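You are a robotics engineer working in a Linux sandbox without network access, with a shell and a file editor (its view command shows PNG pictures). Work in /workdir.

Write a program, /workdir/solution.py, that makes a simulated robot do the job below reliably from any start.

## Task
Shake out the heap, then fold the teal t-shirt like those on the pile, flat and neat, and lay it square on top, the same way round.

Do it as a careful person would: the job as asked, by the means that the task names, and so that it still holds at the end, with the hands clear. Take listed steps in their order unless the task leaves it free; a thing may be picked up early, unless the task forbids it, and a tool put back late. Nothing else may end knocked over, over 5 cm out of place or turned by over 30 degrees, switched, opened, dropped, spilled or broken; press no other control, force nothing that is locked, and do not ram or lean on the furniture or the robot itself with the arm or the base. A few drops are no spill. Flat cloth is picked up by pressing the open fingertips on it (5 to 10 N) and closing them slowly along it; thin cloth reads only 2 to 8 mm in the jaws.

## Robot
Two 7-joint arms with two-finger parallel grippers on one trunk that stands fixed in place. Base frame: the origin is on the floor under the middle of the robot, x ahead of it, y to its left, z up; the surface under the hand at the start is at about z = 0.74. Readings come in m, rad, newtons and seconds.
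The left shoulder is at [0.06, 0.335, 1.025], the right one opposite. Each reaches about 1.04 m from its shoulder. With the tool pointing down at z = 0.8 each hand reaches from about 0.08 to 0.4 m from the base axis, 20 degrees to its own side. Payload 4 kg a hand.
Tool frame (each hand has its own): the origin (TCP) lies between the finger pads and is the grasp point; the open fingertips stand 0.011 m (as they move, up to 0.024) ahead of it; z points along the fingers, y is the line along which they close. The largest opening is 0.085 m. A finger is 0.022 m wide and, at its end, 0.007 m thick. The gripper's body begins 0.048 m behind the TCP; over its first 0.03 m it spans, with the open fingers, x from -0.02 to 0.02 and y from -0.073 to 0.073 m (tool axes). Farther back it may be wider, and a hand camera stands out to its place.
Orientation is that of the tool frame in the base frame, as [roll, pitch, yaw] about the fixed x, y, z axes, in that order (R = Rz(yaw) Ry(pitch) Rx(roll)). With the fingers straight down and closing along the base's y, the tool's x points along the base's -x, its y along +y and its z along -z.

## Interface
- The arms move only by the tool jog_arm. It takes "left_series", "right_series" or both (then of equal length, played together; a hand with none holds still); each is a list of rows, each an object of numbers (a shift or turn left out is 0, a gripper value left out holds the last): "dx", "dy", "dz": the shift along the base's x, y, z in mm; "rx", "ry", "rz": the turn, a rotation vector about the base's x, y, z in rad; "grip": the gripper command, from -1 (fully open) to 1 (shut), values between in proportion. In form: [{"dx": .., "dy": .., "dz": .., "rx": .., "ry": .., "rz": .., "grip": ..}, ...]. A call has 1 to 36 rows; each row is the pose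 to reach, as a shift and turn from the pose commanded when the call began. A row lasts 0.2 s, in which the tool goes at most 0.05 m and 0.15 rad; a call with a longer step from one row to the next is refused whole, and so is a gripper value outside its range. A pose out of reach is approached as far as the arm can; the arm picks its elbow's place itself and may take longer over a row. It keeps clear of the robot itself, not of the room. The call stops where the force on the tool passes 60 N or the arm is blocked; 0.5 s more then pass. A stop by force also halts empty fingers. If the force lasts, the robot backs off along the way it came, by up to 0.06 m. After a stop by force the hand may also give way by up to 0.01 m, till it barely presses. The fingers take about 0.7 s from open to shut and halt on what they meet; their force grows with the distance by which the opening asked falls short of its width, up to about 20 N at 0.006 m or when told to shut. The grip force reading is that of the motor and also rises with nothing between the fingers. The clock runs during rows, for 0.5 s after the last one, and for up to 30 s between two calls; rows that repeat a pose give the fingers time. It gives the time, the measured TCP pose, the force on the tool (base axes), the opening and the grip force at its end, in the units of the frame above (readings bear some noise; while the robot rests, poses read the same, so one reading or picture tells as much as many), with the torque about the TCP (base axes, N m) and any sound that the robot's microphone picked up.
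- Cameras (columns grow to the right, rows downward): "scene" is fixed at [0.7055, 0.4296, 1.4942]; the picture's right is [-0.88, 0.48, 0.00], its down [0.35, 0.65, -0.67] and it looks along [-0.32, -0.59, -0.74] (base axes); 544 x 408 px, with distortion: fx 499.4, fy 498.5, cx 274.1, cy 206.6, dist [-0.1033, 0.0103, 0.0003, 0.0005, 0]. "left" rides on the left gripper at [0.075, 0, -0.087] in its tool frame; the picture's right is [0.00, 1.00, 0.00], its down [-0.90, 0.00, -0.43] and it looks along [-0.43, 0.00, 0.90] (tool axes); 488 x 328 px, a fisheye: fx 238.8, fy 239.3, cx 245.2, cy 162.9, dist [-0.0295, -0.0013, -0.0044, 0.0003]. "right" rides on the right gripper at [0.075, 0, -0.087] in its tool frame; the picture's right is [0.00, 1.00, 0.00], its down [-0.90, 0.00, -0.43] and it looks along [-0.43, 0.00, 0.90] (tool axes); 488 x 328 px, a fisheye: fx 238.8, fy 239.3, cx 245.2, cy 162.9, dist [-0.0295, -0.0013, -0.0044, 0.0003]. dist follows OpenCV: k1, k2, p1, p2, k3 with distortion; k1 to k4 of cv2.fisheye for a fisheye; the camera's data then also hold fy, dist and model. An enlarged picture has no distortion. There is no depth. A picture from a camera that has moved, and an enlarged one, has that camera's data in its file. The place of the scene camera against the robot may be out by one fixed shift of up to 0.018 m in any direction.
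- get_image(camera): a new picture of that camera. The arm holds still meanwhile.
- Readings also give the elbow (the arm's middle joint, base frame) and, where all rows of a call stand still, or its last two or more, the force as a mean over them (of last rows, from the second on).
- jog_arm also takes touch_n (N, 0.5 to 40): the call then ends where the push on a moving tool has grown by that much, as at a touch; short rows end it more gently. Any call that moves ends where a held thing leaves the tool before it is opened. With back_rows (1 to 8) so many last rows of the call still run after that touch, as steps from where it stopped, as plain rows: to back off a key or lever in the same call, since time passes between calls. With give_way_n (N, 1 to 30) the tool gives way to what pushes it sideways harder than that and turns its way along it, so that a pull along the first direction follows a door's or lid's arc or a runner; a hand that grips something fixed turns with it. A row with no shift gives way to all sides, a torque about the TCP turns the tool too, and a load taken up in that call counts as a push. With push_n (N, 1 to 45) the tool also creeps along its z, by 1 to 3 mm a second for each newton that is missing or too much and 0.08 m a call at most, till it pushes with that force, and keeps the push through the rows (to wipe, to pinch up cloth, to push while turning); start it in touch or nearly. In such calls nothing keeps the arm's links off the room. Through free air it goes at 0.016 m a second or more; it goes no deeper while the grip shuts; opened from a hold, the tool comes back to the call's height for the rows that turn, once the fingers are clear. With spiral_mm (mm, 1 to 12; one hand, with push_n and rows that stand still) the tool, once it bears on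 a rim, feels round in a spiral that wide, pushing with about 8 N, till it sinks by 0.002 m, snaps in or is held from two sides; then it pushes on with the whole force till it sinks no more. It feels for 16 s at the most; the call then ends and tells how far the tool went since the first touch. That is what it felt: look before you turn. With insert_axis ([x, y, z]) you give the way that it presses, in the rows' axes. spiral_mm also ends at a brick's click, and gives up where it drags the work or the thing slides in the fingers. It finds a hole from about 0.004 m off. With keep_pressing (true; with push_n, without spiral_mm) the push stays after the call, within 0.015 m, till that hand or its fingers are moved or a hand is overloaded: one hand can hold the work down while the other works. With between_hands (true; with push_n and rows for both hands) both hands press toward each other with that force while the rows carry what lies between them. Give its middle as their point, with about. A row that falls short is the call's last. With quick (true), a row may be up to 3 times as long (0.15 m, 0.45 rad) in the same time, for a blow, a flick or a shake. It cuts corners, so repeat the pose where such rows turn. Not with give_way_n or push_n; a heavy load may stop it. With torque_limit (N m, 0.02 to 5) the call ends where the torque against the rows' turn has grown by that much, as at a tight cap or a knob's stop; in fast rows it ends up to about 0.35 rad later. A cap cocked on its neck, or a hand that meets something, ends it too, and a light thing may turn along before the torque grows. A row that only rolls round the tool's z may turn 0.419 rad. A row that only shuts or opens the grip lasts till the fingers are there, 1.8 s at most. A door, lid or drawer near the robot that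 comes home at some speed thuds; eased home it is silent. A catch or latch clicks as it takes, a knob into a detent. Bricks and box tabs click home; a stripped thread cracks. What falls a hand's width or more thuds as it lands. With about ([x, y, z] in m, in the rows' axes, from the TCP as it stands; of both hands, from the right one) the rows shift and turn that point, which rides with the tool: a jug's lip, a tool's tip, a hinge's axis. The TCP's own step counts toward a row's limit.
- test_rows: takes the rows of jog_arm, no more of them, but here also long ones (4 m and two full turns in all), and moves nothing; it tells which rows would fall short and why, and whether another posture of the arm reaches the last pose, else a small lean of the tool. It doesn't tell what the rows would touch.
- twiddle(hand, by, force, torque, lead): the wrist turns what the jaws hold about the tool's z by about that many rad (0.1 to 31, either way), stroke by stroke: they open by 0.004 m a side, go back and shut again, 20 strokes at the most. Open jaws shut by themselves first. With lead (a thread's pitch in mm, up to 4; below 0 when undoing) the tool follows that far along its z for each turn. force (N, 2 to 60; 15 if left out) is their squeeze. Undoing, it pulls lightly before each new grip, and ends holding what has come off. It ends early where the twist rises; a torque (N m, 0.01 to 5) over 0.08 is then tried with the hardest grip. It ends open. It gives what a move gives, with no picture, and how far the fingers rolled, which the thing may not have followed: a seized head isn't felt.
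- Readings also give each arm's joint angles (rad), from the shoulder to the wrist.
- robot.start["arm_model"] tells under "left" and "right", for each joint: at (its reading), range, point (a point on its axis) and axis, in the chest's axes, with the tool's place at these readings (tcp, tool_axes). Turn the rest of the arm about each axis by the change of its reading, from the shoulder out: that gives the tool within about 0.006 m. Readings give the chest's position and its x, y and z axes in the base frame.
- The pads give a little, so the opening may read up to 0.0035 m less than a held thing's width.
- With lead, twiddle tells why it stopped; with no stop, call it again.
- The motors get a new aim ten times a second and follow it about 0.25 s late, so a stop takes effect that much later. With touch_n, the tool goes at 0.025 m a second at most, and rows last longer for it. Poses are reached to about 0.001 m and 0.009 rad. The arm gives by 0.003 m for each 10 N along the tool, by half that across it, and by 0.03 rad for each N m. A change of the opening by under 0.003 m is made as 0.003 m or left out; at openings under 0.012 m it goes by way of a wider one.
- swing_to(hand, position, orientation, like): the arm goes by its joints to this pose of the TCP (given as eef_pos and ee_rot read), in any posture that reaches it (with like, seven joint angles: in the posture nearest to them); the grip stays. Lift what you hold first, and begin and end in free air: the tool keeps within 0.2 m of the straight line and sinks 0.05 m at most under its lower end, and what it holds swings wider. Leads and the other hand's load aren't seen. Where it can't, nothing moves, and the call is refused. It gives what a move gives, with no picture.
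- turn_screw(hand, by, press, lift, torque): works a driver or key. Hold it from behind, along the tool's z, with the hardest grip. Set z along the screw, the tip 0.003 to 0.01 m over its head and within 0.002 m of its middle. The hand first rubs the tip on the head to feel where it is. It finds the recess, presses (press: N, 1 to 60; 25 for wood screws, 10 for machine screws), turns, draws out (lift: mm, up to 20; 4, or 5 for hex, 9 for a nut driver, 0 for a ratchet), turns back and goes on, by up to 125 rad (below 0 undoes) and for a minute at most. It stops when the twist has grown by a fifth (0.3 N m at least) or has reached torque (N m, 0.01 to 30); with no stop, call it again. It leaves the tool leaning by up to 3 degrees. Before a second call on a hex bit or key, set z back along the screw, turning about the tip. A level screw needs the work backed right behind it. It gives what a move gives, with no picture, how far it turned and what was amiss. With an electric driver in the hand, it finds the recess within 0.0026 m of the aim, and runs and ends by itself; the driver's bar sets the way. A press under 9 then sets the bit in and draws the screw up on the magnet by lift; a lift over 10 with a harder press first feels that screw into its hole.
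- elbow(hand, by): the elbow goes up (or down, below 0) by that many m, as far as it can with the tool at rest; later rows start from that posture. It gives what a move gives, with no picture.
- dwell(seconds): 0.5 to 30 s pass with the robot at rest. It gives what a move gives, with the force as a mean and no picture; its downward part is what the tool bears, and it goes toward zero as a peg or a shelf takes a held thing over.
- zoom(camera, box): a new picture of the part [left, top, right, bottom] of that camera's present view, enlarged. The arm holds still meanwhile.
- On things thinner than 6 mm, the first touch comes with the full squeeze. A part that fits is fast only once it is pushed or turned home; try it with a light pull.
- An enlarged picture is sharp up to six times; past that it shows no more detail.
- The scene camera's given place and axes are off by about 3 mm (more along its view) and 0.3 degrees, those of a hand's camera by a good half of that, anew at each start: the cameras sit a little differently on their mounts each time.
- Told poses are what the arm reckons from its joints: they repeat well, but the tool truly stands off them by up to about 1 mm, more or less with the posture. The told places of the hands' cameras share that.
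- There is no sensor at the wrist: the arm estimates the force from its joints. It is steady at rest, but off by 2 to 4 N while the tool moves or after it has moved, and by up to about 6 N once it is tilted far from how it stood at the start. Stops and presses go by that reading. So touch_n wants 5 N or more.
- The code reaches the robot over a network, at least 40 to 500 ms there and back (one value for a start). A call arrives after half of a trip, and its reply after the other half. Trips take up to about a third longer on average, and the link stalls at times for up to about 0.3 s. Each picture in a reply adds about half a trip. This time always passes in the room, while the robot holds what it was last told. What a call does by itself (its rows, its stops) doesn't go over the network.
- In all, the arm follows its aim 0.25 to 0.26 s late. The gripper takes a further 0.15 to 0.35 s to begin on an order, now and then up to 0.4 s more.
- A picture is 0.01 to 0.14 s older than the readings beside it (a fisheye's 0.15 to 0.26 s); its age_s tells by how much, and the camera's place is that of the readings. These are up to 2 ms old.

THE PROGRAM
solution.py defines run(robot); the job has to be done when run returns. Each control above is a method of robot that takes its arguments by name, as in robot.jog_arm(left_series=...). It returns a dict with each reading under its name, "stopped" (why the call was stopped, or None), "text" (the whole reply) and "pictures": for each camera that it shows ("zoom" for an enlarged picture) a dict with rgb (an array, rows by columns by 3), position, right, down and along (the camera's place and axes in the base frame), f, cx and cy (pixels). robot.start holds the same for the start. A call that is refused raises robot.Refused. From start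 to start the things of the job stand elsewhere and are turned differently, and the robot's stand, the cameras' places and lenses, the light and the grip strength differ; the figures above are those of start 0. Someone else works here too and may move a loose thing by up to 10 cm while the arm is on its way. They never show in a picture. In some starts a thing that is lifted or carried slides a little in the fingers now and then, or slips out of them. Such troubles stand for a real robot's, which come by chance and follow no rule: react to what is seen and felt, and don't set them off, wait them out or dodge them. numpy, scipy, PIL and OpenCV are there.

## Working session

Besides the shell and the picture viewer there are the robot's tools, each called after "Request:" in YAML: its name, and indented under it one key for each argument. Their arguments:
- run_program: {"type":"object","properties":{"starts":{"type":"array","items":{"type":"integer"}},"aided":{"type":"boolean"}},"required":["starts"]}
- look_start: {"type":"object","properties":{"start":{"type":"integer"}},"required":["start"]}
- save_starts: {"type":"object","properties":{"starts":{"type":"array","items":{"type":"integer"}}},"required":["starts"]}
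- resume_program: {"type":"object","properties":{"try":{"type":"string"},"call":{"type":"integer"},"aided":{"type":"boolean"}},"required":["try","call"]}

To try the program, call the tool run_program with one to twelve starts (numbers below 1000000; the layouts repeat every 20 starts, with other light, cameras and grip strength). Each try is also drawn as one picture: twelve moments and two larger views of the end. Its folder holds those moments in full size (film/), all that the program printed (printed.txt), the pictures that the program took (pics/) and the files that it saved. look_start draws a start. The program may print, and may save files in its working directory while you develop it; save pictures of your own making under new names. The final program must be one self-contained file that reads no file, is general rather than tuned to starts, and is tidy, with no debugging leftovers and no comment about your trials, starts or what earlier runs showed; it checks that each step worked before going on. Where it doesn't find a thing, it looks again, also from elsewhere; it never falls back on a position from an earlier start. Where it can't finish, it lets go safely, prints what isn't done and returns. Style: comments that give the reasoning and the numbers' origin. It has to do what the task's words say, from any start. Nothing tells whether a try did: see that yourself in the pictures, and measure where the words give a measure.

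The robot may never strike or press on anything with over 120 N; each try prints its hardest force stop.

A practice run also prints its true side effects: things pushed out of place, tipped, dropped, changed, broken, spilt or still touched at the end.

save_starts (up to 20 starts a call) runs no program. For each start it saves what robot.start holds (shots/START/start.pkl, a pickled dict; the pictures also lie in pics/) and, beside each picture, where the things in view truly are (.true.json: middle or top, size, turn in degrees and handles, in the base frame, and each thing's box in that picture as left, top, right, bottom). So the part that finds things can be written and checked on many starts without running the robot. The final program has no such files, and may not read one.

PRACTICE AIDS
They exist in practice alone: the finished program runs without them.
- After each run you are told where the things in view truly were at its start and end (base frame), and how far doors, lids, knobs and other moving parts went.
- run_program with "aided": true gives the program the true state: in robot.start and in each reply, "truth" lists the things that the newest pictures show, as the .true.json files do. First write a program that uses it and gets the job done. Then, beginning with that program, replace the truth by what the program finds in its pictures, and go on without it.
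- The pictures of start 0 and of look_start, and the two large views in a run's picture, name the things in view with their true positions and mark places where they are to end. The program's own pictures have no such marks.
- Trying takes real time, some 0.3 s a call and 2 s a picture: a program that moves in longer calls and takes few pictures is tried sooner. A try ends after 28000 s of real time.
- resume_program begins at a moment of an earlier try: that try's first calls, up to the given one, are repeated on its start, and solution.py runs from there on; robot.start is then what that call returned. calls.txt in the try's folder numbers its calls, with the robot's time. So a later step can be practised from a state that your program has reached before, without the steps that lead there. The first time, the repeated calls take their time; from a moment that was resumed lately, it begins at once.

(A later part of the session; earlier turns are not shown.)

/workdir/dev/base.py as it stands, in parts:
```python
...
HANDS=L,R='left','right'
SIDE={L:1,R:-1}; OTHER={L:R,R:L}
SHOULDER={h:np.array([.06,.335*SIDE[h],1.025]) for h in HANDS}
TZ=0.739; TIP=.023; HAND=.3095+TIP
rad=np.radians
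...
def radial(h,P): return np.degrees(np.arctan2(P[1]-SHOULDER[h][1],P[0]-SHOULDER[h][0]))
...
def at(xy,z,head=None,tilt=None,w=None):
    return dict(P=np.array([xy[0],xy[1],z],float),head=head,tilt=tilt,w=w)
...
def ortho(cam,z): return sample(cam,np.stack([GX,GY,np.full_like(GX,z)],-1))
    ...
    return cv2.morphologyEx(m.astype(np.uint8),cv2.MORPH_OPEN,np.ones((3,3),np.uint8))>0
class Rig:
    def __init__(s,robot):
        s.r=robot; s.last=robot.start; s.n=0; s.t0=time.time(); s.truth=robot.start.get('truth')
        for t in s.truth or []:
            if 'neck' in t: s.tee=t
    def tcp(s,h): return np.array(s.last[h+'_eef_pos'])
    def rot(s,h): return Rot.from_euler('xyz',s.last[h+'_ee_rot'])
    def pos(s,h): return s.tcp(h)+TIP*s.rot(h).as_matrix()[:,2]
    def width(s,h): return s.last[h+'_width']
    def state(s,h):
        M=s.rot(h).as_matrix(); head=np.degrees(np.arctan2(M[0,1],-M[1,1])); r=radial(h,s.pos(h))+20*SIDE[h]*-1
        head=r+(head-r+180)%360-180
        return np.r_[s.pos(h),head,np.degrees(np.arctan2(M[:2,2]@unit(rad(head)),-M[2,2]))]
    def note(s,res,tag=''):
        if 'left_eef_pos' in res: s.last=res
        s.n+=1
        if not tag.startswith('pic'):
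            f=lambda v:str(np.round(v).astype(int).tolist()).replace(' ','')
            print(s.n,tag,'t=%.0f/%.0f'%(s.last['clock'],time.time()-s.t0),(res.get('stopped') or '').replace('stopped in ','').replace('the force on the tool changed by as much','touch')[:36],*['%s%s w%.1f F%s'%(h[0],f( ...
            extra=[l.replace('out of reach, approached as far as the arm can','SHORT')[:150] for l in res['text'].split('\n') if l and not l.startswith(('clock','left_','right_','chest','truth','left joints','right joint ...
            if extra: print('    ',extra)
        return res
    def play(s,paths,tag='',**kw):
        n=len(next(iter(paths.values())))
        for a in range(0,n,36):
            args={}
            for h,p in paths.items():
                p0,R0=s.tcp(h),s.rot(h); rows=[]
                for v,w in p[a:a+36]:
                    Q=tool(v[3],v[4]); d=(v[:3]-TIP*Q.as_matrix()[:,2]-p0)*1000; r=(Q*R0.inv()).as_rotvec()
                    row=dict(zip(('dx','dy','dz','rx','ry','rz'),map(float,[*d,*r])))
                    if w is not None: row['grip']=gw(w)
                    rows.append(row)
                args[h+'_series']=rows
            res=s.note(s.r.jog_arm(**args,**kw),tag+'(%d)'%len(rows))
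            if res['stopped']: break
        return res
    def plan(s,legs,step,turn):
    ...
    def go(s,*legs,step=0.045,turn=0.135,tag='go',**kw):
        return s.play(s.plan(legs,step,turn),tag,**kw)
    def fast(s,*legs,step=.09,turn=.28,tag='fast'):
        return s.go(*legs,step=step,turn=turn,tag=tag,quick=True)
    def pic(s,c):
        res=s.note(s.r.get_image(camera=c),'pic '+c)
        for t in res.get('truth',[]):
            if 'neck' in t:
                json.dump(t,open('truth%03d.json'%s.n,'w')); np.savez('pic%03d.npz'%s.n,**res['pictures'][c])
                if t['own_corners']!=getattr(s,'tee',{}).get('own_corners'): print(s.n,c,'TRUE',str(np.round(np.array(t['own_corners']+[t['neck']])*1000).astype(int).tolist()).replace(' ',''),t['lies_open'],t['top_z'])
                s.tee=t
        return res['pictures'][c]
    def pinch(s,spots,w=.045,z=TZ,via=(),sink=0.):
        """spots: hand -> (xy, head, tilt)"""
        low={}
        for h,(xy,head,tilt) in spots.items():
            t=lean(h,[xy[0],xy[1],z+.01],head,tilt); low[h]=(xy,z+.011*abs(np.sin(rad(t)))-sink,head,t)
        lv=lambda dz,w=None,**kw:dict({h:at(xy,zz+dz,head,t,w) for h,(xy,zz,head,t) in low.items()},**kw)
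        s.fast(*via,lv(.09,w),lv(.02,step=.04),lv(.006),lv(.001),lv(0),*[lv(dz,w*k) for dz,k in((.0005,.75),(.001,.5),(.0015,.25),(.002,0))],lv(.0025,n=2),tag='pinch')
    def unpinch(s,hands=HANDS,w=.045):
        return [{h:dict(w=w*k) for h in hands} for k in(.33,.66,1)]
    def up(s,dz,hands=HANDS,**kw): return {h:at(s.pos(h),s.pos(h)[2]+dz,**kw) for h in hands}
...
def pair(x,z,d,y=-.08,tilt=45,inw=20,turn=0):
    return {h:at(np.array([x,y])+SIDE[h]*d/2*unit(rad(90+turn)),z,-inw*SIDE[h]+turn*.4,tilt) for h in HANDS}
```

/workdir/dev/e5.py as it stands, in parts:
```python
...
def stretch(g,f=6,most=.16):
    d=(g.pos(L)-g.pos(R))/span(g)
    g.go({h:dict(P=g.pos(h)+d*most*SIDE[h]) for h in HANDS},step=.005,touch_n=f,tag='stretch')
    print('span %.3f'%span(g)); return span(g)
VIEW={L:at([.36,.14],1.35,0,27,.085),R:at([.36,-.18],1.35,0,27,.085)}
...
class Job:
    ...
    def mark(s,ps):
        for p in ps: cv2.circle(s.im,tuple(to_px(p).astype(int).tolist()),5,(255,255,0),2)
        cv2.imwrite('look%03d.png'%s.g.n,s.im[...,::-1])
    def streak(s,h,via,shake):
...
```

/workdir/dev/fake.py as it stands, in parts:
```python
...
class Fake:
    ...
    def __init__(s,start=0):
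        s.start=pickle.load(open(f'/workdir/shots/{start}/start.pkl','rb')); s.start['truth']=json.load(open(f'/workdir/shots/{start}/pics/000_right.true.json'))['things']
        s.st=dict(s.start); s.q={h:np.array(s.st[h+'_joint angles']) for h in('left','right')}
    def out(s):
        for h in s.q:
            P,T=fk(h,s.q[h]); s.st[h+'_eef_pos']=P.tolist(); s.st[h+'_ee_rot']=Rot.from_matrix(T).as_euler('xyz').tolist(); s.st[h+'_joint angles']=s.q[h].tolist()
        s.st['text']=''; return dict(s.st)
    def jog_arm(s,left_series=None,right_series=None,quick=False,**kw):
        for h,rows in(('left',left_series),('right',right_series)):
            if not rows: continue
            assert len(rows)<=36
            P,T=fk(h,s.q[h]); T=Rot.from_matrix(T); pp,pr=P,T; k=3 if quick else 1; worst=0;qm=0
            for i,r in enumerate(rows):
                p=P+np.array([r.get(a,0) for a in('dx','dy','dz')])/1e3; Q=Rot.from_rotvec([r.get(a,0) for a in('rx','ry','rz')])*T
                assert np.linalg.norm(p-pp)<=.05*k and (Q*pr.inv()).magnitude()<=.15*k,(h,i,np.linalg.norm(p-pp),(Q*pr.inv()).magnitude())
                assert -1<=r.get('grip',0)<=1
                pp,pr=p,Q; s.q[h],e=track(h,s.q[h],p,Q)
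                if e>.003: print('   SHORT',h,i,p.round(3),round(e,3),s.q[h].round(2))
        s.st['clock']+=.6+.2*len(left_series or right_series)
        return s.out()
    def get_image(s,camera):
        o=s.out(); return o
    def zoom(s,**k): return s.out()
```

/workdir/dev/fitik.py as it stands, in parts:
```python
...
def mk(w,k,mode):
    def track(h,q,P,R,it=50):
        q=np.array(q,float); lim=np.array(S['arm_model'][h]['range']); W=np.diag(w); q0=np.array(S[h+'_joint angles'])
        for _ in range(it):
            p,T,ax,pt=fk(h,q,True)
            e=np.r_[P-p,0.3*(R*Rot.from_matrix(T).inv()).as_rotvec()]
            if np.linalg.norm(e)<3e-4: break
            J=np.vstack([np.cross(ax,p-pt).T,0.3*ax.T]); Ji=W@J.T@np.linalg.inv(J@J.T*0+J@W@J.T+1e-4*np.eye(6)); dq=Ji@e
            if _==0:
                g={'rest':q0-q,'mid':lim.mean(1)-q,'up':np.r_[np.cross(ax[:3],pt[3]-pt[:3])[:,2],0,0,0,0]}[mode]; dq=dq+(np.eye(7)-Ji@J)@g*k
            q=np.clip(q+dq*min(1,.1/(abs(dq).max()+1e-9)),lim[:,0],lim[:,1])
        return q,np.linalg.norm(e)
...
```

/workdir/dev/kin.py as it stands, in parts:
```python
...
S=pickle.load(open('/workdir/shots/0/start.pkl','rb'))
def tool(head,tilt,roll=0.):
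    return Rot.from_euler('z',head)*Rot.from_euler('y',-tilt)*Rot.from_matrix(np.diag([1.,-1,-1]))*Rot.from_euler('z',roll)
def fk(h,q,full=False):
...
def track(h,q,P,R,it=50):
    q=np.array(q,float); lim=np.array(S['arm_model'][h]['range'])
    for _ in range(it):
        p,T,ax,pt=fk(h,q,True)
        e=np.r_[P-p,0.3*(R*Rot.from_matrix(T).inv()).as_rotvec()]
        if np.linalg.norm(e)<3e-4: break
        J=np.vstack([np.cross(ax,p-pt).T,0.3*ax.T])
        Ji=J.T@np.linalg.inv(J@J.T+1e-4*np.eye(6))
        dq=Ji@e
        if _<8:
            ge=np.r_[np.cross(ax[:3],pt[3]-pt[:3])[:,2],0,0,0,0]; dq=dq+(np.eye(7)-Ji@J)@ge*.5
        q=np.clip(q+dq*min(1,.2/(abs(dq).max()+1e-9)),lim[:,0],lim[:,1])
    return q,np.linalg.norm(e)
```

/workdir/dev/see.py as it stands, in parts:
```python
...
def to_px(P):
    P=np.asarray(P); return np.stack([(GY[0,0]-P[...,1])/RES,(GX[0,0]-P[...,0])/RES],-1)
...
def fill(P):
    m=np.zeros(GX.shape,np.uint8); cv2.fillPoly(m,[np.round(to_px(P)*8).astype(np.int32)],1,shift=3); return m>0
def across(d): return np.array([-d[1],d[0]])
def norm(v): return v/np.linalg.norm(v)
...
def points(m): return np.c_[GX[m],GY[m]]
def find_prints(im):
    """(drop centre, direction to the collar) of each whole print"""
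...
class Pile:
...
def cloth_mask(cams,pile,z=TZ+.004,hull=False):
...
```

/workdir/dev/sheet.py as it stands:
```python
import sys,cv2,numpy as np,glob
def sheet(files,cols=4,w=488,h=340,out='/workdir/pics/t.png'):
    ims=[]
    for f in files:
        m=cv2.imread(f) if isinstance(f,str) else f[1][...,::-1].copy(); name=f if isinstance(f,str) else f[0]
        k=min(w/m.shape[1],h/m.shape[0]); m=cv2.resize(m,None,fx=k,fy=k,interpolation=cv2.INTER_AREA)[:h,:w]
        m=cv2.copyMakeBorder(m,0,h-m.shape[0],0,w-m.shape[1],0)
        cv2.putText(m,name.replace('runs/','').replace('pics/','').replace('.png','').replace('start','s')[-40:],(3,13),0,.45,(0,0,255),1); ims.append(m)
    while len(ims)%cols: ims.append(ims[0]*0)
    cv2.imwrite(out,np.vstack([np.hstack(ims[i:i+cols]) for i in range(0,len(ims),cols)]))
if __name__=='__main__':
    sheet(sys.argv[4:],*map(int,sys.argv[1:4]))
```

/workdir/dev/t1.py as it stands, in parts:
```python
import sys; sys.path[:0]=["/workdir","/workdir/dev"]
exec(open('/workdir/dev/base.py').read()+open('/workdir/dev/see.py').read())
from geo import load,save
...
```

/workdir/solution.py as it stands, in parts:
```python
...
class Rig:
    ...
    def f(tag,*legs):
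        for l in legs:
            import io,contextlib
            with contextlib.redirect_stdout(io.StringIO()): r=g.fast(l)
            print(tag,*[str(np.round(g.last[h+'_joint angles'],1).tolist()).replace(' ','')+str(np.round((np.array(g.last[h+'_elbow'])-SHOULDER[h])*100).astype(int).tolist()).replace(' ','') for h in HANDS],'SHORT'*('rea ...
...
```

View /workdir/pics/t.png

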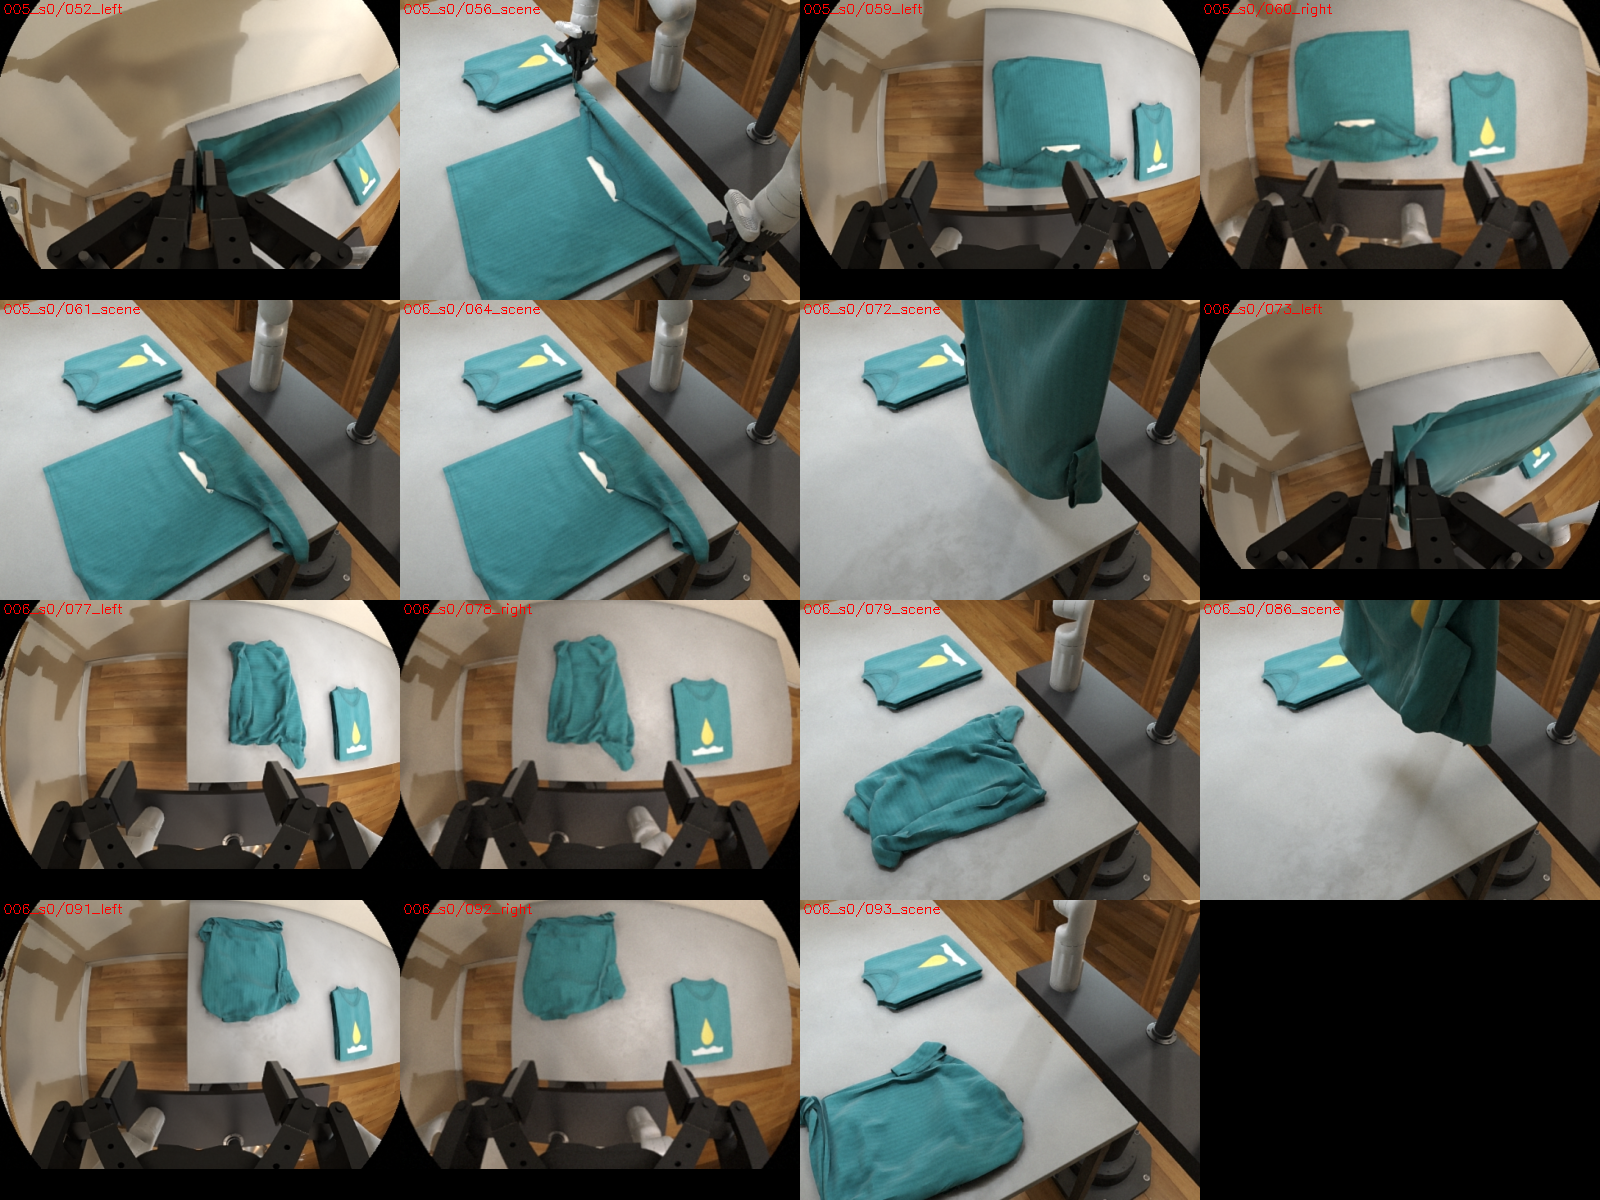

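```bash
cd /workdir && python3 - <<'EOF'
s=open('dev/kin.py').read()
s=s.replace("""        if _<8:
            ge=np.r_[np.cross(ax[:3],pt[3]-pt[:3])[:,2],0,0,0,0]; dq=dq+(np.eye(7)-Ji@J)@ge*.5
""","""        if _==0: dq=dq+(np.eye(7)-Ji@J)@(np.array(S[h+'_joint angles'])-q)*.015
""").replace("min(1,.2/","min(1,.1/")
s+='''
def skeleton(h,q):
    p,T,ax,pt=fk(h,q,True); K=[pt[1],pt[3],pt[5],p-.06*T[:,2],p+.02*T[:,2]]; rs=[(.05,.05),(.05,.045),(.045,.05),(.04,.012)]
    P=[];r=[]
    for a,b,(r0,r1) in zip(K,K[1:],rs):
        u=np.linspace(0,1,8); P+=list(a+u[:,None]*(b-a)); r+=list(r0+u*(r1-r0))
    P.append(p-.087*T[:,2]+.075*T[:,0]); r.append(.035)
    return np.array(P),np.array(r)
def gap(q):
    (A,ra),(B,rb)=[skeleton(h,q[h]) for h in('left','right')]
    return (np.linalg.norm(A[:,None]-B,axis=2)-ra[:,None]-rb).min()
'''
open('dev/kin.py','w').write(s)
s=open('dev/fake.py').read()
a=s.index("    def jog_arm"); b=s.index("    def get_image")
s=s[:a]+'''    def jog_arm(s,left_series=None,right_series=None,quick=False,**kw):
        ser={h:r for h,r in(('left',left_series),('right',right_series)) if r}; n=len(left_series or right_series); assert n<=36 and all(len(r)==n for r in ser.values())
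        st={h:(np.array(s.st[h+'_eef_pos']),Rot.from_euler('xyz',s.st[h+'_ee_rot'])) for h in ser}; pv=dict(st); k=3 if quick else 1; g=9; Q1=[]; low=9
        for i in range(n):
            for h in ser:
                r=ser[h][i]; P,T=st[h]; pp,pr=pv[h]
                p=P+np.array([r.get(a,0) for a in('dx','dy','dz')])/1e3; Q=Rot.from_rotvec([r.get(a,0) for a in('rx','ry','rz')])*T
                assert np.linalg.norm(p-pp)<=.05*k and (Q*pr.inv()).magnitude()<=.15*k,(h,i,np.linalg.norm(p-pp),(Q*pr.inv()).magnitude())
                assert -1<=r.get('grip',0)<=1
                pv[h]=p,Q; s.q[h],e=track(h,s.q[h],p,Q)
                if e>.003: print('   SHORT',h,i,p.round(3),round(e,3),s.q[h].round(2))
                P,r=skeleton(h,s.q[h]); low=min(low,(P[:22,2]-r[:22]).min())
            g=min(g,gap(s.q)); Q1.append([s.q[h][0] for h in s.q])
            if kw.get('touch_n') and i>=3: break
        print('      gap %.2f low %.2f q1'%(g,low),np.min(Q1,0).round(1),np.max(Q1,0).round(1),'<<<<<<'*bool(g<.04 or low<.8 or np.abs(Q1).max()>2))
        s.st['clock']+=.6+.2*n
        return s.out()
    def swing_to(s,hand,position,orientation,like=None):
        s.q[hand],e=track(hand,like,np.array(position),Rot.from_euler('xyz',orientation),200); assert e<.003
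        return s.out()
'''+s[b:]
open('dev/fake.py','w').write(s)
s=open('dev/base.py').read()
s=s.replace("""'%s%s w%.1f F%s'%(h[0],f(s.state(h)*[1e3,1e3,1e3,1,1]),s.last[h+'_width']*1000,f(s.last[h+'_contact_force']))""","""'%s%s w%.0f F%.0f q%.1f'%(h[0],f(s.state(h)*[1e3,1e3,1e3,1,1]),s.last[h+'_width']*1000,s.last[h+'_contact_force'][2],s.last[h+'_joint angles'][0])""")
s=s.replace("            if res['stopped']: break\n","            if 'out of reach' in res['text'] and s.strict: raise SystemError('short')\n            if res['stopped']: break\n").replace("class Rig:\n","class Rig:\n    strict=True\n")
open('dev/base.py','w').write(s)
EOF
cat > dev/e7.py <<'EOF'
def span(g): return np.linalg.norm(g.pos(L)-g.pos(R))
def stretch(g,f=6,most=.16):
    d=(g.pos(L)-g.pos(R))/span(g)
    g.go({h:dict(P=g.pos(h)+d*most*SIDE[h]) for h in HANDS},step=.005,touch_n=f,tag='stretch')
    print('span %.3f'%span(g)); return span(g)
VIEW={L:at([.36,.14],1.35,0,27,.085),R:at([.36,-.18],1.35,0,27,.085)}
HOME=[0,0,-.85,.9,.35,1.9,-.65]
PARK={h:at([.62,.55*SIDE[h]],1.15,0,35,.085) for h in HANDS}
def deg(d): return np.degrees(np.arctan2(d[1],d[0]))
def heading(h,xy,d):
    r=radial(h,xy); off=(deg(d)-r+90)%180-90
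    far=np.linalg.norm(xy-SHOULDER[h][:2]); lim=np.interp(far,[.33,.4,.68,.76,.9],[20,90,90,40,15])
    return r+np.clip(off,-lim,lim)
def corner(m,p,depth=.02):
    P=points(m); d=norm(P[np.linalg.norm(P-p,axis=1)<.045].mean(0)-p); return p+d*depth,d
def spot(h,m,p,depth=.02):
    q,d=corner(m,p,depth); return q,heading(h,q,d),0
def inplane(x,z,d,y,tilt):
    return {h:at([x,y+SIDE[h]*d/2],z,np.degrees(np.arcsin(np.clip((y+SIDE[h]*d/2-SHOULDER[h][1])/(HAND*np.sin(rad(tilt))),-.75,.75))),tilt) for h in HANDS}
class Job:
    def __init__(s,g): s.g=g; s.pile=None
    def look(s,*via,hull=False,zoom=True):
        g=s.g; g.fast(*via,VIEW,tag='view')
        for h in HANDS:
            if abs(g.last[h+'_joint angles'][0])>.6: g.note(g.r.swing_to(hand=h,position=list(g.tcp(h)),orientation=g.last[h+'_ee_rot'],like=HOME),'swing')
        s.cams=[g.pic(h) for h in HANDS]
        if s.pile is None: s.pile=Pile(*min(find_prints(ortho(s.cams[1],TZ+.04)),key=lambda p:p[0][1]))
        if zoom: g.r.zoom(camera='right',box=[100,10,340,250]); g.n+=1
        m=cloth_mask(s.cams,s.pile,hull=hull); s.im=ortho(s.cams[1],TZ+.004); s.mark([])
        return m
    def mark(s,ps):
        for p in ps: cv2.circle(s.im,tuple(to_px(p).astype(int).tolist()),5,(255,255,0),1)
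        cv2.imwrite('look%03d.png'%s.g.n,s.im[...,::-1])
    def truth(s): return np.array(s.g.tee['own_corners']+[s.g.tee['neck']])[:,:2]
    def hold_hem(s,a,b,u):
        g=s.g; a,b=sorted([a,b],key=lambda p:-p[1]); e=norm(a-b)
        sp={h:(p+.02*u-.022*e*SIDE[h],radial(h,p)*.6,20) for h,p in zip(HANDS,(a,b))}; s.mark([v[0] for v in sp.values()])
        g.pinch(sp); d=min(span(g),.38)
        g.fast(g.up(.1),pair(.8,1.15,d,-.06,tilt=50),pair(.82,1.45,d,-.06,tilt=80),tag='lift')
        return stretch(g)-.01
    def shake(s,d,y): return [dict(pair(.82+dx,1.45+dz,d,y,tilt=80),step=.14) for dx,dz in [(-.06,.03),(.05,-.03),(-.06,.03),(.03,0)]]
    def lay_away(s,d,y=-.065):
        g=s.g
        g.fast(*s.shake(d,y),dict(inplane(.36,1.43,d,y,55),step=.07),inplane(.31,1.43,d,y,55),dict(n=1),tag='carry'); g.pic('scene')
        end={h:at([.945,y+SIDE[h]*d/2],TZ+.012,-8*SIDE[h],40) for h in HANDS}
        g.fast(dict(inplane(.32,1.385,d,y,55),step=.04),dict(inplane(.62,1.085,d,y,45),step=.06),dict({h:dict(v,P=v['P']+[-.06,0,.05]) for h,v in end.items()},step=.06),dict(end,step=.035),*g.unpinch(),tag='lay')
        return s.look(g.up(.08))
    def frame(s):
        T=s.truth(); s.o=T[:2].mean(0); s.u=norm(T[4]-s.o); s.len=np.linalg.norm(T[4]-s.o)+.016; s.hem=sorted(T[:2],key=lambda p:-p[1])
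        print('frame',s.o.round(3),s.u.round(3),round(s.len,3))
    def side_fold(s,side,m):
        g=s.g; near=OTHER[side]; out=-across(s.u)*SIDE[side]; P=points(m)-s.o; a,b=P@s.u,P@out
        def edge(t,most): return min(most,b[abs(a-t)<.012].max())
        sp={}
        for h,t,most in((side,.035,.25),(near,s.len-.085,.212)):
            sp[h]=s.o+s.u*t+out*(edge(t,most)-.016)
        r={h:(sp[h]-s.o)@out-.134 for h in HANDS}; print('flap',r)
        s.mark(sp.values()); hd=80*SIDE[side]
        via={side:at([.7,sp[side][1]+.05*SIDE[side]],1.15,0,50),near:at([.42,-.08-.1*SIDE[side]],.98,50*SIDE[side],35)}
        g.pinch({side:(sp[side],radial(side,sp[side]),25),near:(sp[near],hd,20)},w=.04,via=[via])
        legs=[{h:at(sp[h]-out*r[h]*u,TZ+.014+v,None,None if h==side else t) for h in HANDS} for u,v,t in[(.15,.04,20),(.7,.15,20),(.7,.15,20),(.85,.085,30),(1.5,.045,45),(1.96,0,50)]]
        g.go(*legs[:3],step=.03,tag='raise'); g.pic('scene')
        g.go(*legs[3:],*g.unpinch(w=.03),step=.025,tag='fold')
        return s.look(g.up(.06),via)
def run(robot):
    j=Job(Rig(robot)); m=j.look(); T=j.truth(); j.frame()
    d=j.hold_hem(T[0],T[1],j.u); m=j.lay_away(d); j.frame()
    m=j.side_fold(R,m); m=j.side_fold(L,m)
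EOF
cat dev/base.py dev/see.py dev/e7.py > solution.py
cat > dev/dry.py <<'EOF'
import sys; sys.path.insert(0,'/workdir/dev')
import fake,numpy as np
ns={}; exec(open('/workdir/solution.py').read(),ns); globals().update(ns)
def flat(): return fill(np.array([[.965,.163],[.965,-.293],[.33,-.28],[.29,-.065],[.33,.15]]))
def look(s,*via,**k):
    g=s.g; g.fast(*via,VIEW,tag='view')
    for h in HANDS:
        if abs(g.last[h+'_joint angles'][0])>.6: g.note(g.r.swing_to(hand=h,position=list(g.tcp(h)),orientation=g.last[h+'_ee_rot'],like=HOME),'swing')
    return flat()
Job.look=look; Job.mark=lambda s,p:None; Rig.pic=lambda s,c:None
Job.truth=lambda s:np.array([[.965,.163],[.965,-.293],[0,0],[0,0],[.31,-.065]])
run(fake.Fake())
EOF
cd /tmp/w && python3 /workdir/dev/dry.py
```

```text
      gap 0.16 low 0.97 q1 [ 0.1 -0.1] [0.3 0. ] 
1 view(12) t=3/0  l[360,140,1350,0,28] w85 F0 q0.3 r[360,-180,1350,0,27] w85 F0 q-0.1
frame [ 0.965 -0.065] [-1. -0.] 0.671
      gap 0.23 low 0.82 q1 [ 0.1 -0.2] [ 0.2 -0. ] 
2 pinch(20) t=8/0  l[945,141,748,-6,38] w85 F0 q0.2 r[945,-271,748,2,33] w85 F0 q-0.0
      gap 0.32 low 0.87 q1 [-0.1 -0.5] [ 0.2 -0. ] 
3 lift(10) t=10/0  l[820,130,1450,-20,80] w85 F0 q-0.1 r[820,-250,1450,20,80] w85 F0 q-0.5
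      gap 0.35 low 0.97 q1 [-0.1 -0.5] [-0.1 -0.5] 
4 stretch(32) t=17/0  l[820,150,1450,-20,80] w85 F0 q-0.1 r[820,-270,1450,20,80] w85 F0 q-0.5
span 0.420
      gap 0.28 low 0.97 q1 [-0.8 -1.3] [-0.  -0.4] 
5 carry(14) t=21/1  l[310,140,1430,-46,55] w85 F0 q-0.7 r[310,-270,1430,14,55] w85 F0 q-1.0
      gap 0.24 low 0.82 q1 [-0.7 -2.8] [ 0.4 -1. ] <<<<<<
6 lay(23) t=26/1  l[945,140,751,-8,40] w85 F0 q0.3 r[945,-270,751,8,40] w85 F0 q-2.8
      gap 0.21 low 0.90 q1 [ 0.3 -2.8] [ 1.4 -1.3] <<<<<<
7 view(10) t=28/1  l[360,140,1350,0,28] w85 F0 q1.4 r[360,-180,1350,0,27] w85 F0 q-1.3
8 swing t=28/1  l[360,140,1350,0,28] w85 F0 q0.0 r[360,-180,1350,0,27] w85 F0 q-1.3
9 swing t=28/1  l[360,140,1350,0,28] w85 F0 q0.0 r[360,-180,1350,0,27] w85 F0 q-0.1
frame [ 0.965 -0.065] [-1. -0.] 0.671
flap {'left': np.float64(0.062), 'right': np.float64(0.07900000000000051)}
      gap 0.08 low 0.83 q1 [-0.1 -0.3] [0.9 0. ] 
10 pinch(21) t=33/1  l[379,-261,745,-80,20] w85 F0 q0.9 r[930,-278,747,4,30] w85 F0 q0.0
      gap 0.07 low 0.85 q1 [0.8 0. ] [0.9 0.1] 
11 raise(7) t=35/1  l[379,-218,903,-80,20] w85 F0 q0.8 r[930,-223,903,4,35] w85 F0 q0.1
      gap 0.08 low 0.80 q1 [0.2 0.1] [0.8 0.3] 
12 fold(12) t=38/1  l[379,-139,753,-80,50] w85 F0 q0.2 r[930,-123,753,4,36] w85 F0 q0.3
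      gap 0.16 low 0.86 q1 [ 0.  -0.1] [0.2 0.3] 
13 view(12) t=41/1  l[360,140,1350,0,28] w85 F0 q0.1 r[360,-180,1350,0,27] w85 F0 q0.1
flap {'left': np.float64(0.07699999999999985), 'right': np.float64(0.062)}
      gap 0.14 low 0.82 q1 [-0.1  0.1] [0.1 1. ] 
14 pinch(21) t=46/1  l[930,146,748,-12,34] w85 F0 q0.1 r[379,131,745,80,20] w85 F0 q0.9
      gap 0.13 low 0.85 q1 [0.1 0.9] [0.2 0.9] 
15 raise(7) t=48/1  l[930,92,903,-12,40] w85 F0 q0.2 r[379,88,903,80,20] w85 F0 q0.9
      gap 0.14 low 0.80 q1 [ 0.2 -0.4] [0.4 0.8] 
16 fold(12) t=51/1  l[930,-5,753,-12,45] w85 F0 q0.4 r[379,9,753,80,50] w85 F0 q-0.4
      gap 0.20 low 0.86 q1 [ 0.4 -1.4] [ 0.7 -0.4] 
17 view(12) t=54/2  l[360,140,1350,0,28] w85 F0 q0.7 r[360,-180,1350,0,27] w85 F0 q-1.4
18 swing t=54/2  l[360,140,1350,0,28] w85 F0 q0.0 r[360,-180,1350,0,27] w85 F0 q-1.4
19 swing t=54/2  l[360,140,1350,0,28] w85 F0 q0.0 r[360,-180,1350,0,27] w85 F0 q-0.1
```

```bash
cd /workdir && python3 - <<'EOF'
s=open('dev/kin.py').read()
s=s.replace("*.015","*K[0]").replace("def tool(","K=[.015]\ndef tool(",1).replace("K=[pt[1]","N=[pt[1]").replace("zip(K,K[1:],rs)","zip(N,N[1:],rs)")
open('dev/kin.py','w').write(s)
EOF
cat > dev/t2.py <<'EOF'
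import sys,io,contextlib; sys.path.insert(0,'/workdir/dev')
import fake,kin,numpy as np
ns={}; exec(open('/workdir/solution.py').read(),ns); globals().update(ns)
def trial(q1,hd,tl,k,verbose=False):
    kin.K[0]=k; f=fake.Fake(); g=Rig(f); b=io.StringIO(); out=[]; d=.41;y=-.065
    def rec(): out.append(' '.join('%.1f/%.1f/%.1f'%(f.q[h][0],f.q[h][1],f.q[h][5]) for h in HANDS))
    with contextlib.redirect_stdout(b):
        for h in HANDS:
            P=np.array([.75,y+SIDE[h]*.22,1.05]); Q=tool(0,30); q=np.array([q1,1.,-1.5,1.2,.8,1.2,-1.])
            for i in range(30): q[0]=q1; q,e=kin.track(h,q,P,Q)
            f.q[h]=q
        if verbose: out.append(str({h:f.q[h].round(1) for h in HANDS}))
        g.last=f.out()
        g.fast({h:at([.8,y+SIDE[h]*.2],.75,-8*SIDE[h],20) for h in HANDS}); rec()
        g.fast(pair(.8,1.15,d,y,tilt=50),pair(.82,1.45,d,y,tilt=80)); rec()
        g.fast(pair(.31,1.43,d,y,tl,hd)); rec()
        g.fast(pair(.62,1.085,d,y,50,hd*.7),pair(.945,.752,d,y,40,8)); rec()
    print(q1,hd,tl,k,' | '.join(out),b.getvalue().count('SHORT'),b.getvalue().count('<<<<<<'))
trial(-.6,40,60,.015,True)
for q1 in(-.3,-.6):
  for hd,tl in((30,55),(50,55),(50,70),(70,75)):
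    for k in(0,.04): trial(q1,hd,tl,k)
EOF
cd /tmp/w; python3 /workdir/dev/t2.py
```

```text
-0.6 40 60 0.015 {'left': array([-0.2,  1. , -1.4,  1. ,  1.4,  1.4, -0.9]), 'right': array([-0.4,  0.9, -1.3,  1.2,  1.1,  1.2, -0.7])} | -0.1/1.4/1.1 -0.3/1.3/1.0 | -0.3/0.7/0.8 -0.6/0.7/0.7 | -1.4/0.6/1.5 -1.8/0.7/1.5 | 0.0/1.4/0.7 -0.2/1.3/0.5 0 0
-0.3 30 55 0 -0.1/1.4/1.2 -0.3/1.2/0.9 | -0.3/0.8/0.9 -0.6/0.7/0.7 | -1.2/0.4/1.7 -1.9/0.6/1.6 | -0.0/1.5/0.8 -0.2/1.3/0.5 0 0
-0.3 30 55 0.04 0.0/1.2/0.9 -0.1/1.1/0.7 | -0.2/0.5/0.5 -0.5/0.5/0.6 | -0.7/-0.5/1.7 -1.1/-0.4/2.0 | -2.7/-1.4/0.7 0.1/1.2/0.4 0 1
-0.3 50 55 0 -0.1/1.4/1.2 -0.3/1.2/0.9 | -0.3/0.8/0.9 -0.6/0.7/0.7 | -1.1/0.6/1.6 -1.7/0.7/1.6 | -0.0/1.5/0.8 -0.2/1.4/0.5 0 0
-0.3 50 55 0.04 0.0/1.2/0.9 -0.1/1.1/0.7 | -0.2/0.5/0.5 -0.5/0.5/0.6 | -1.9/0.5/1.4 -2.3/0.5/1.7 | 0.3/1.3/0.5 0.1/1.2/0.4 0 2
-0.3 50 70 0 -0.1/1.4/1.2 -0.3/1.2/0.9 | -0.3/0.8/0.9 -0.6/0.7/0.7 | -1.2/0.8/1.3 -1.7/0.9/1.3 | -0.0/1.5/0.8 -0.2/1.4/0.5 0 0
-0.3 50 70 0.04 0.0/1.2/0.9 -0.1/1.1/0.7 | -0.2/0.5/0.5 -0.5/0.5/0.6 | -2.0/0.7/1.0 -2.3/0.7/1.3 | 0.2/1.3/0.5 0.1/1.2/0.4 0 2
-0.3 70 75 0 -0.1/1.4/1.2 -0.3/1.2/0.9 | -0.3/0.8/0.9 -0.6/0.7/0.7 | -1.0/1.0/1.2 -1.5/1.0/1.3 | -0.0/1.6/0.9 -0.2/1.4/0.6 0 0
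-0.3 70 75 0.04 0.0/1.2/0.9 -0.1/1.1/0.7 | -0.2/0.5/0.5 -0.5/0.5/0.6 | -1.6/0.8/1.0 -2.0/0.7/1.4 | 0.3/1.3/0.5 0.1/1.2/0.4 0 0
-0.6 30 55 0 -0.1/1.4/1.2 -0.3/1.4/1.1 | -0.3/0.8/0.9 -0.6/0.8/0.8 | -1.1/0.4/1.8 -1.6/0.6/1.7 | -0.0/1.5/0.8 -0.3/1.5/0.7 0 0
-0.6 30 55 0.04 -0.1/1.3/1.0 -0.2/1.2/0.8 | -0.3/0.6/0.6 -0.6/0.6/0.6 | -1.8/0.4/1.5 -2.2/0.6/1.5 | 0.1/1.3/0.5 -0.0/1.3/0.4 0 2
-0.6 50 55 0 -0.1/1.4/1.2 -0.3/1.4/1.1 | -0.3/0.8/0.9 -0.6/0.8/0.8 | -1.0/0.6/1.7 -1.4/0.7/1.7 | -0.0/1.6/0.9 -0.3/1.5/0.8 0 0
-0.6 50 55 0.04 -0.1/1.3/1.0 -0.2/1.2/0.8 | -0.3/0.6/0.6 -0.6/0.6/0.6 | -1.6/0.5/1.4 -2.0/0.6/1.6 | 0.2/1.3/0.5 -0.0/1.3/0.4 0 0
-0.6 50 70 0 -0.1/1.4/1.2 -0.3/1.4/1.1 | -0.3/0.8/0.9 -0.6/0.8/0.8 | -1.1/0.8/1.4 -1.5/0.9/1.4 | -0.0/1.6/0.9 -0.3/1.5/0.8 0 0
-0.6 50 70 0.04 -0.1/1.3/1.0 -0.2/1.2/0.8 | -0.3/0.6/0.6 -0.6/0.6/0.6 | -1.8/0.7/1.0 -2.0/0.8/1.2 | 0.2/1.3/0.5 -0.0/1.3/0.4 0 1
-0.6 70 75 0 -0.1/1.4/1.2 -0.3/1.4/1.1 | -0.3/0.8/0.9 -0.6/0.8/0.8 | -1.0/1.0/1.3 -1.2/1.1/1.4 | -0.0/1.6/0.9 -0.3/1.6/0.9 0 0
-0.6 70 75 0.04 -0.1/1.3/1.0 -0.2/1.2/0.8 | -0.3/0.6/0.6 -0.6/0.6/0.6 | -1.4/0.8/1.0 -1.7/0.9/1.3 | 0.2/1.3/0.5 -0.0/1.3/0.4 0 0
```

```bash
cd /workdir && python3 - <<'EOF'
s=open('dev/base.py').read()
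s=s.replace("    def pic(s,c):","""    def swing(s,h,t,like):
        Q=tool(t['head'],t['tilt'])
        return s.note(s.r.swing_to(hand=h,position=(t['P']-TIP*Q.as_matrix()[:,2]).tolist(),orientation=Q.as_euler('xyz').tolist(),like=like),'swing')
    def pic(s,c):""")
open('dev/base.py','w').write(s)
s=open('dev/e7.py').read()
a=s.index("        g=s.g; g.fast(*via,VIEW"); b=s.index("        s.cams=[g.pic")
s=s[:a]+"""        s.home(*via); g=s.g
"""+s[b:]
s=s.replace("    def look(s","""    def home(s,*via):
        g=s.g; g.fast(*via,{h:dict(w=.085) for h in HANDS},tag='clear')
        for h in HANDS:
            if np.linalg.norm(g.pos(h)-VIEW[h]['P'])>.02 or abs(g.last[h+'_joint angles'][0])>.5: g.swing(h,VIEW[h],HOME)
    def look(s""")
s=s.replace("        g.pinch(sp); d=min","        for h in HANDS: g.swing(h,at([.72,-.065+.22*SIDE[h]],1.05,0,30),WINGS)\n        g.pinch(sp); d=min")
s=s.replace("PARK=","WINGS=[-.45,1.1,-1.6,1.2,1.3,1.3,-1.]\nPARK=")
s=s.replace("dict(inplane(.36,1.43,d,y,55),step=.07),inplane(.31,1.43,d,y,55)","dict(pair(.36,1.43,d,y,72,60),step=.07),pair(.31,1.43,d,y,72,62)")
s=s.replace("dict(inplane(.32,1.385,d,y,55),step=.04),dict(inplane(.62,1.085,d,y,45),step=.06)","dict(pair(.32,1.385,d,y,70,62),step=.04),dict(pair(.62,1.085,d,y,50,42),step=.06)")
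s=s.replace("return s.look(g.up(.08))","return s.look(g.up(.08),pair(.8,1.,.45,y,40,10))")
a=s.index("def inplane"); b=s.index("class Job"); s=s[:a]+s[b:]
open('dev/e7.py','w').write(s)
s=open('dev/dry.py').read()
a=s.index("    g=s.g; g.fast"); b=s.index("    return flat()")
s=s[:a]+"    s.home(*via)\n"+s[b:]
open('dev/dry.py','w').write(s)
EOF
cat dev/base.py dev/see.py dev/e7.py > solution.py; cd /tmp/w && python3 /workdir/dev/dry.py | grep -v swing; cd /workdir; sed -n 10,24p runs/007_start10/calls.txt
```

```text
      gap 0.23 low 0.97 q1 [0.1 0. ] [0.1 0. ] 
1 clear(1) t=1/0  l[415,198,1098,-180,0] w85 F0 q0.1 r[442,-126,1032,180,0] w85 F0 q0.0
frame [ 0.965 -0.065] [-1. -0.] 0.671
      gap 0.32 low 0.82 q1 [-0.2 -0.5] [ 0.  -0.1] 
6 pinch(15) t=4/0  l[945,141,748,-6,38] w85 F0 q0.0 r[945,-271,748,2,33] w85 F0 q-0.1
      gap 0.32 low 0.87 q1 [-0.4 -0.7] [ 0.  -0.1] 
7 lift(10) t=7/0  l[820,130,1450,-20,80] w85 F0 q-0.3 r[820,-250,1450,20,80] w85 F0 q-0.6
      gap 0.35 low 0.97 q1 [-0.4 -0.6] [-0.3 -0.6] 
8 stretch(32) t=14/0  l[820,150,1450,-20,80] w85 F0 q-0.4 r[820,-270,1450,20,80] w85 F0 q-0.6
span 0.420
      gap 0.37 low 0.97 q1 [-1.5 -1.6] [-0.2 -0.5] 
9 carry(14) t=17/0  l[310,140,1430,-62,72] w85 F0 q-1.5 r[310,-270,1430,62,72] w85 F0 q-1.6
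      gap 0.32 low 0.82 q1 [-1.5 -1.6] [ 0.2 -0.1] 
10 lay(23) t=23/1  l[945,140,751,-8,40] w85 F0 q0.2 r[945,-270,751,8,40] w85 F0 q-0.1
      gap 0.32 low 0.90 q1 [ 0.1 -0.4] [ 0.1 -0.1] 
11 clear(5) t=24/1  l[800,160,1000,-10,40] w85 F0 q0.1 r[800,-290,1000,10,40] w85 F0 q-0.4
frame [ 0.965 -0.065] [-1. -0.] 0.671
flap {'left': np.float64(0.062), 'right': np.float64(0.07900000000000051)}
      gap 0.08 low 0.83 q1 [-0.1 -0.3] [0.9 0. ] 
14 pinch(21) t=29/1  l[379,-261,745,-80,20] w85 F0 q0.9 r[930,-278,747,4,30] w85 F0 q0.0
      gap 0.07 low 0.85 q1 [0.8 0. ] [0.9 0.1] 
15 raise(7) t=31/1  l[379,-218,903,-80,20] w85 F0 q0.8 r[930,-223,903,4,35] w85 F0 q0.1
      gap 0.08 low 0.80 q1 [0.2 0.1] [0.8 0.3] 
16 fold(12) t=34/1  l[379,-139,753,-80,50] w85 F0 q0.2 r[930,-123,753,4,36] w85 F0 q0.3
      gap 0.16 low 0.86 q1 [ 0.  -0.1] [0.1 0.3] 
17 clear(8) t=36/1  l[420,20,980,-50,35] w85 F0 q0.1 r[700,-328,1150,0,50] w85 F0 q-0.1
flap {'left': np.float64(0.07699999999999985), 'right': np.float64(0.062)}
      gap 0.14 low 0.82 q1 [-0.1 -0.1] [0.1 0.9] 
20 pinch(21) t=41/1  l[930,146,748,-12,34] w85 F0 q0.1 r[379,131,745,80,20] w85 F0 q0.8
      gap 0.13 low 0.85 q1 [0.1 0.8] [0.2 0.9] 
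21 raise(7) t=43/1  l[930,92,903,-12,40] w85 F0 q0.2 r[379,88,903,80,20] w85 F0 q0.9
      gap 0.14 low 0.80 q1 [ 0.2 -0.4] [0.4 0.8] 
22 fold(12) t=46/1  l[930,-5,753,-12,45] w85 F0 q0.4 r[379,9,753,80,50] w85 F0 q-0.4
      gap 0.20 low 0.86 q1 [ 0.4 -1.3] [ 0.4 -0.4] 
23 clear(8) t=48/1  l[700,196,1150,0,50] w85 F0 q0.4 r[420,-180,980,50,35] w85 F0 q-1.3
10 45.3 s jog_arm
11 49.3 s jog_arm
12 49.4 s get_image
13 49.5 s get_image
14 49.6 s zoom
15 60.9 s jog_arm
16 64.0 s jog_arm
17 71.5 s jog_arm
18 80.2 s jog_arm
19 84.2 s jog_arm
20 84.2 s get_image
21 84.4 s get_image
22 84.5 s zoom
23 101.2 s jog_arm
24 104.3 s jog_arm
```

Request:
resume_program:
  try: "007_start10"
  call: 11
  aided: true

```text
start 10: the program ran to its end; ended at 174 s after 39 calls; force stops 0; side effects: none; picture: runs/009_start10/film.png
truly, at the start (base frame, m): teal t-shirt middle [0.498, -0.122, 0.78], its own corners (two of the hem, then the upper outer ends) [[0.372, -0.118, 0.742], [0.519, -0.111, 0.741], [0.4, -0.244, 0.741], [0.42, -0.058, 0.741]], the middle of its top edge [0.633, -0.152, 0.743], 13% lying open
truly, at the end (base frame, m): teal t-shirt middle [0.609, -0.039, 0.75], its own corners (two of the hem, then the upper outer ends) [[0.969, 0.028, 0.765], [0.939, -0.087, 0.753], [0.417, -0.222, 0.744], [0.451, 0.149, 0.751]], the middle of its top edge [0.352, -0.056, 0.742], 48% lying open
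q-0.6
10 stretch(33) t=78/93 row 10 (right hand): touch as was as l[820,166,1449,-20,80] w4 F0 q-0.4 r[819,-286,1447,20,80] w3 F-2 q-0.6
span 0.452
11 carry(14) t=82/116  l[310,157,1430,-62,72] w3 F1 q-1.2 r[310,-286,1430,61,72] w2 F-0 q-1.4
12 scene TRUE [[324,145,1434],[332,-266,1427],[265,-295,875],[226,192,884],[197,-55,804]] 0.19 1.455
13 lay(23) t=89/157  l[946,158,753,-8,40] w46 F1 q-0.1 r[945,-287,751,8,40] w45 F-2 q-0.3
14 clear(5) t=92/161  l[800,160,999,-10,40] w85 F1 q-0.3 r[800,-291,1000,10,40] w85 F-1 q-0.6
15 swing t=96/165  l[360,140,1351,0,27] w85 F0 q0.0 r[800,-291,1000,10,40] w85 F-2 q-0.6
16 swing t=100/168  l[360,140,1350,0,27] w85 F1 q0.0 r[360,-180,1350,0,27] w85 F-1 q-0.2
17 left TRUE [[972,168,742],[963,-278,742],[428,-314,741],[401,203,749],[356,-59,742]] 0.86 0.788
frame [ 0.968 -0.055] [-1.    -0.007] 0.628
flap {'left': np.float64(0.06199999999999997), 'right': np.float64(0.08671038961507008)}
20 pinch(21) t=117/251  l[426,-255,746,-80,20] w4 F2 q0.7 r[934,-276,747,4,31] w3 F1 q0.0
21 raise(8) t=120/267  l[426,-211,901,-80,20] w4 F-2 q0.6 r[934,-216,901,4,36] w3 F-0 q0.1
22 scene TRUE [[973,155,742],[951,-232,895],[399,-249,828],[407,204,749],[360,-62,746]] 0.73 0.919
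23 fold(12) t=125/293  l[425,-133,755,-80,50] w30 F3 q0.1 r[932,-105,754,4,38] w30 F-0 q0.3
24 clear(8) t=128/302  l[420,20,979,-50,35] w85 F-1 q-0.1 r[700,-326,1149,0,50] w85 F-0 q-0.2
25 swing t=133/306  l[361,140,1351,0,27] w85 F-2 q0.2 r[700,-326,1149,0,50] w85 F-1 q-0.2
26 swing t=138/308  l[360,140,1350,0,27] w85 F0 q0.2 r[359,-180,1350,0,27] w85 F-0 q-0.1
27 left TRUE [[973,155,742],[944,-130,751],[403,-227,742],[407,204,749],[357,-60,742]] 0.67 0.787
flap {'left': np.float64(0.06930601952789811), 'right': np.float64(0.06199999999999997)}
30 pinch(21) t=151/365  l[930,148,748,-12,35] w3 F4 q0.1 r[426,138,746,80,20] w4 F2 q0.8
31 raise(7) t=154/384  l[932,100,902,-12,39] w3 F-0 q0.1 r[422,94,902,80,19] w4 F-2 q0.8
32 scene TRUE [[967,109,907],[941,-88,753],[418,-222,744],[450,151,777],[346,-41,756]] 0.53 0.918
33 fold(12) t=159/417  l[933,12,753,-12,44] w30 F2 q0.3 r[425,18,758,80,51] w30 F6 q-0.4
34 clear(8) t=162/427  l[700,198,1150,0,50] w85 F1 q-0.0 r[419,-182,976,50,34] w85 F-1 q-1.0
35 swing t=167/431  l[359,140,1350,0,27] w85 F2 q0.1 r[419,-181,976,50,34] w85 F-1 q-1.0
36 swing t=173/435  l[360,140,1350,0,27] w85 F0 q0.1 r[359,-180,1350,0,27] w85 F-1 q-0.1
37 left TRUE [[969,28,765],[939,-87,753],[417,-222,744],[451,149,751],[352,-56,742]] 0.48 0.793
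```

```bash
ls /workdir/runs
```

```text
002_start1
003_start0
004_start0
004_start1
004_start2
005_start0
006_start0
007_start0
007_start1
007_start10
007_start12
007_start18
007_start2
007_start7
007_start8
008_start0
009_start10
```

```bash
cd /workdir && ls runs/009_start10/pics/*.png | tr '\n' ' '; python3 dev/sheet.py 3 520 440 $(ls runs/009_start10/pics/*scene.png) $(ls runs/009_start10/pics/*zoom.png | tail -3)
```

```text
runs/009_start10/pics/021_left.png runs/009_start10/pics/022_right.png runs/009_start10/pics/023_zoom.png runs/009_start10/pics/033_scene.png runs/009_start10/pics/040_left.png runs/009_start10/pics/041_right.png runs/009_start10/pics/042_zoom.png runs/009_start10/pics/046_scene.png runs/009_start10/pics/053_left.png runs/009_start10/pics/054_right.png runs/009_start10/pics/055_zoom.png runs/009_start10/pics/059_scene.png runs/009_start10/pics/066_left.png runs/009_start10/pics/067_right.png runs/009_start10/pics/068_zoom.png 
```

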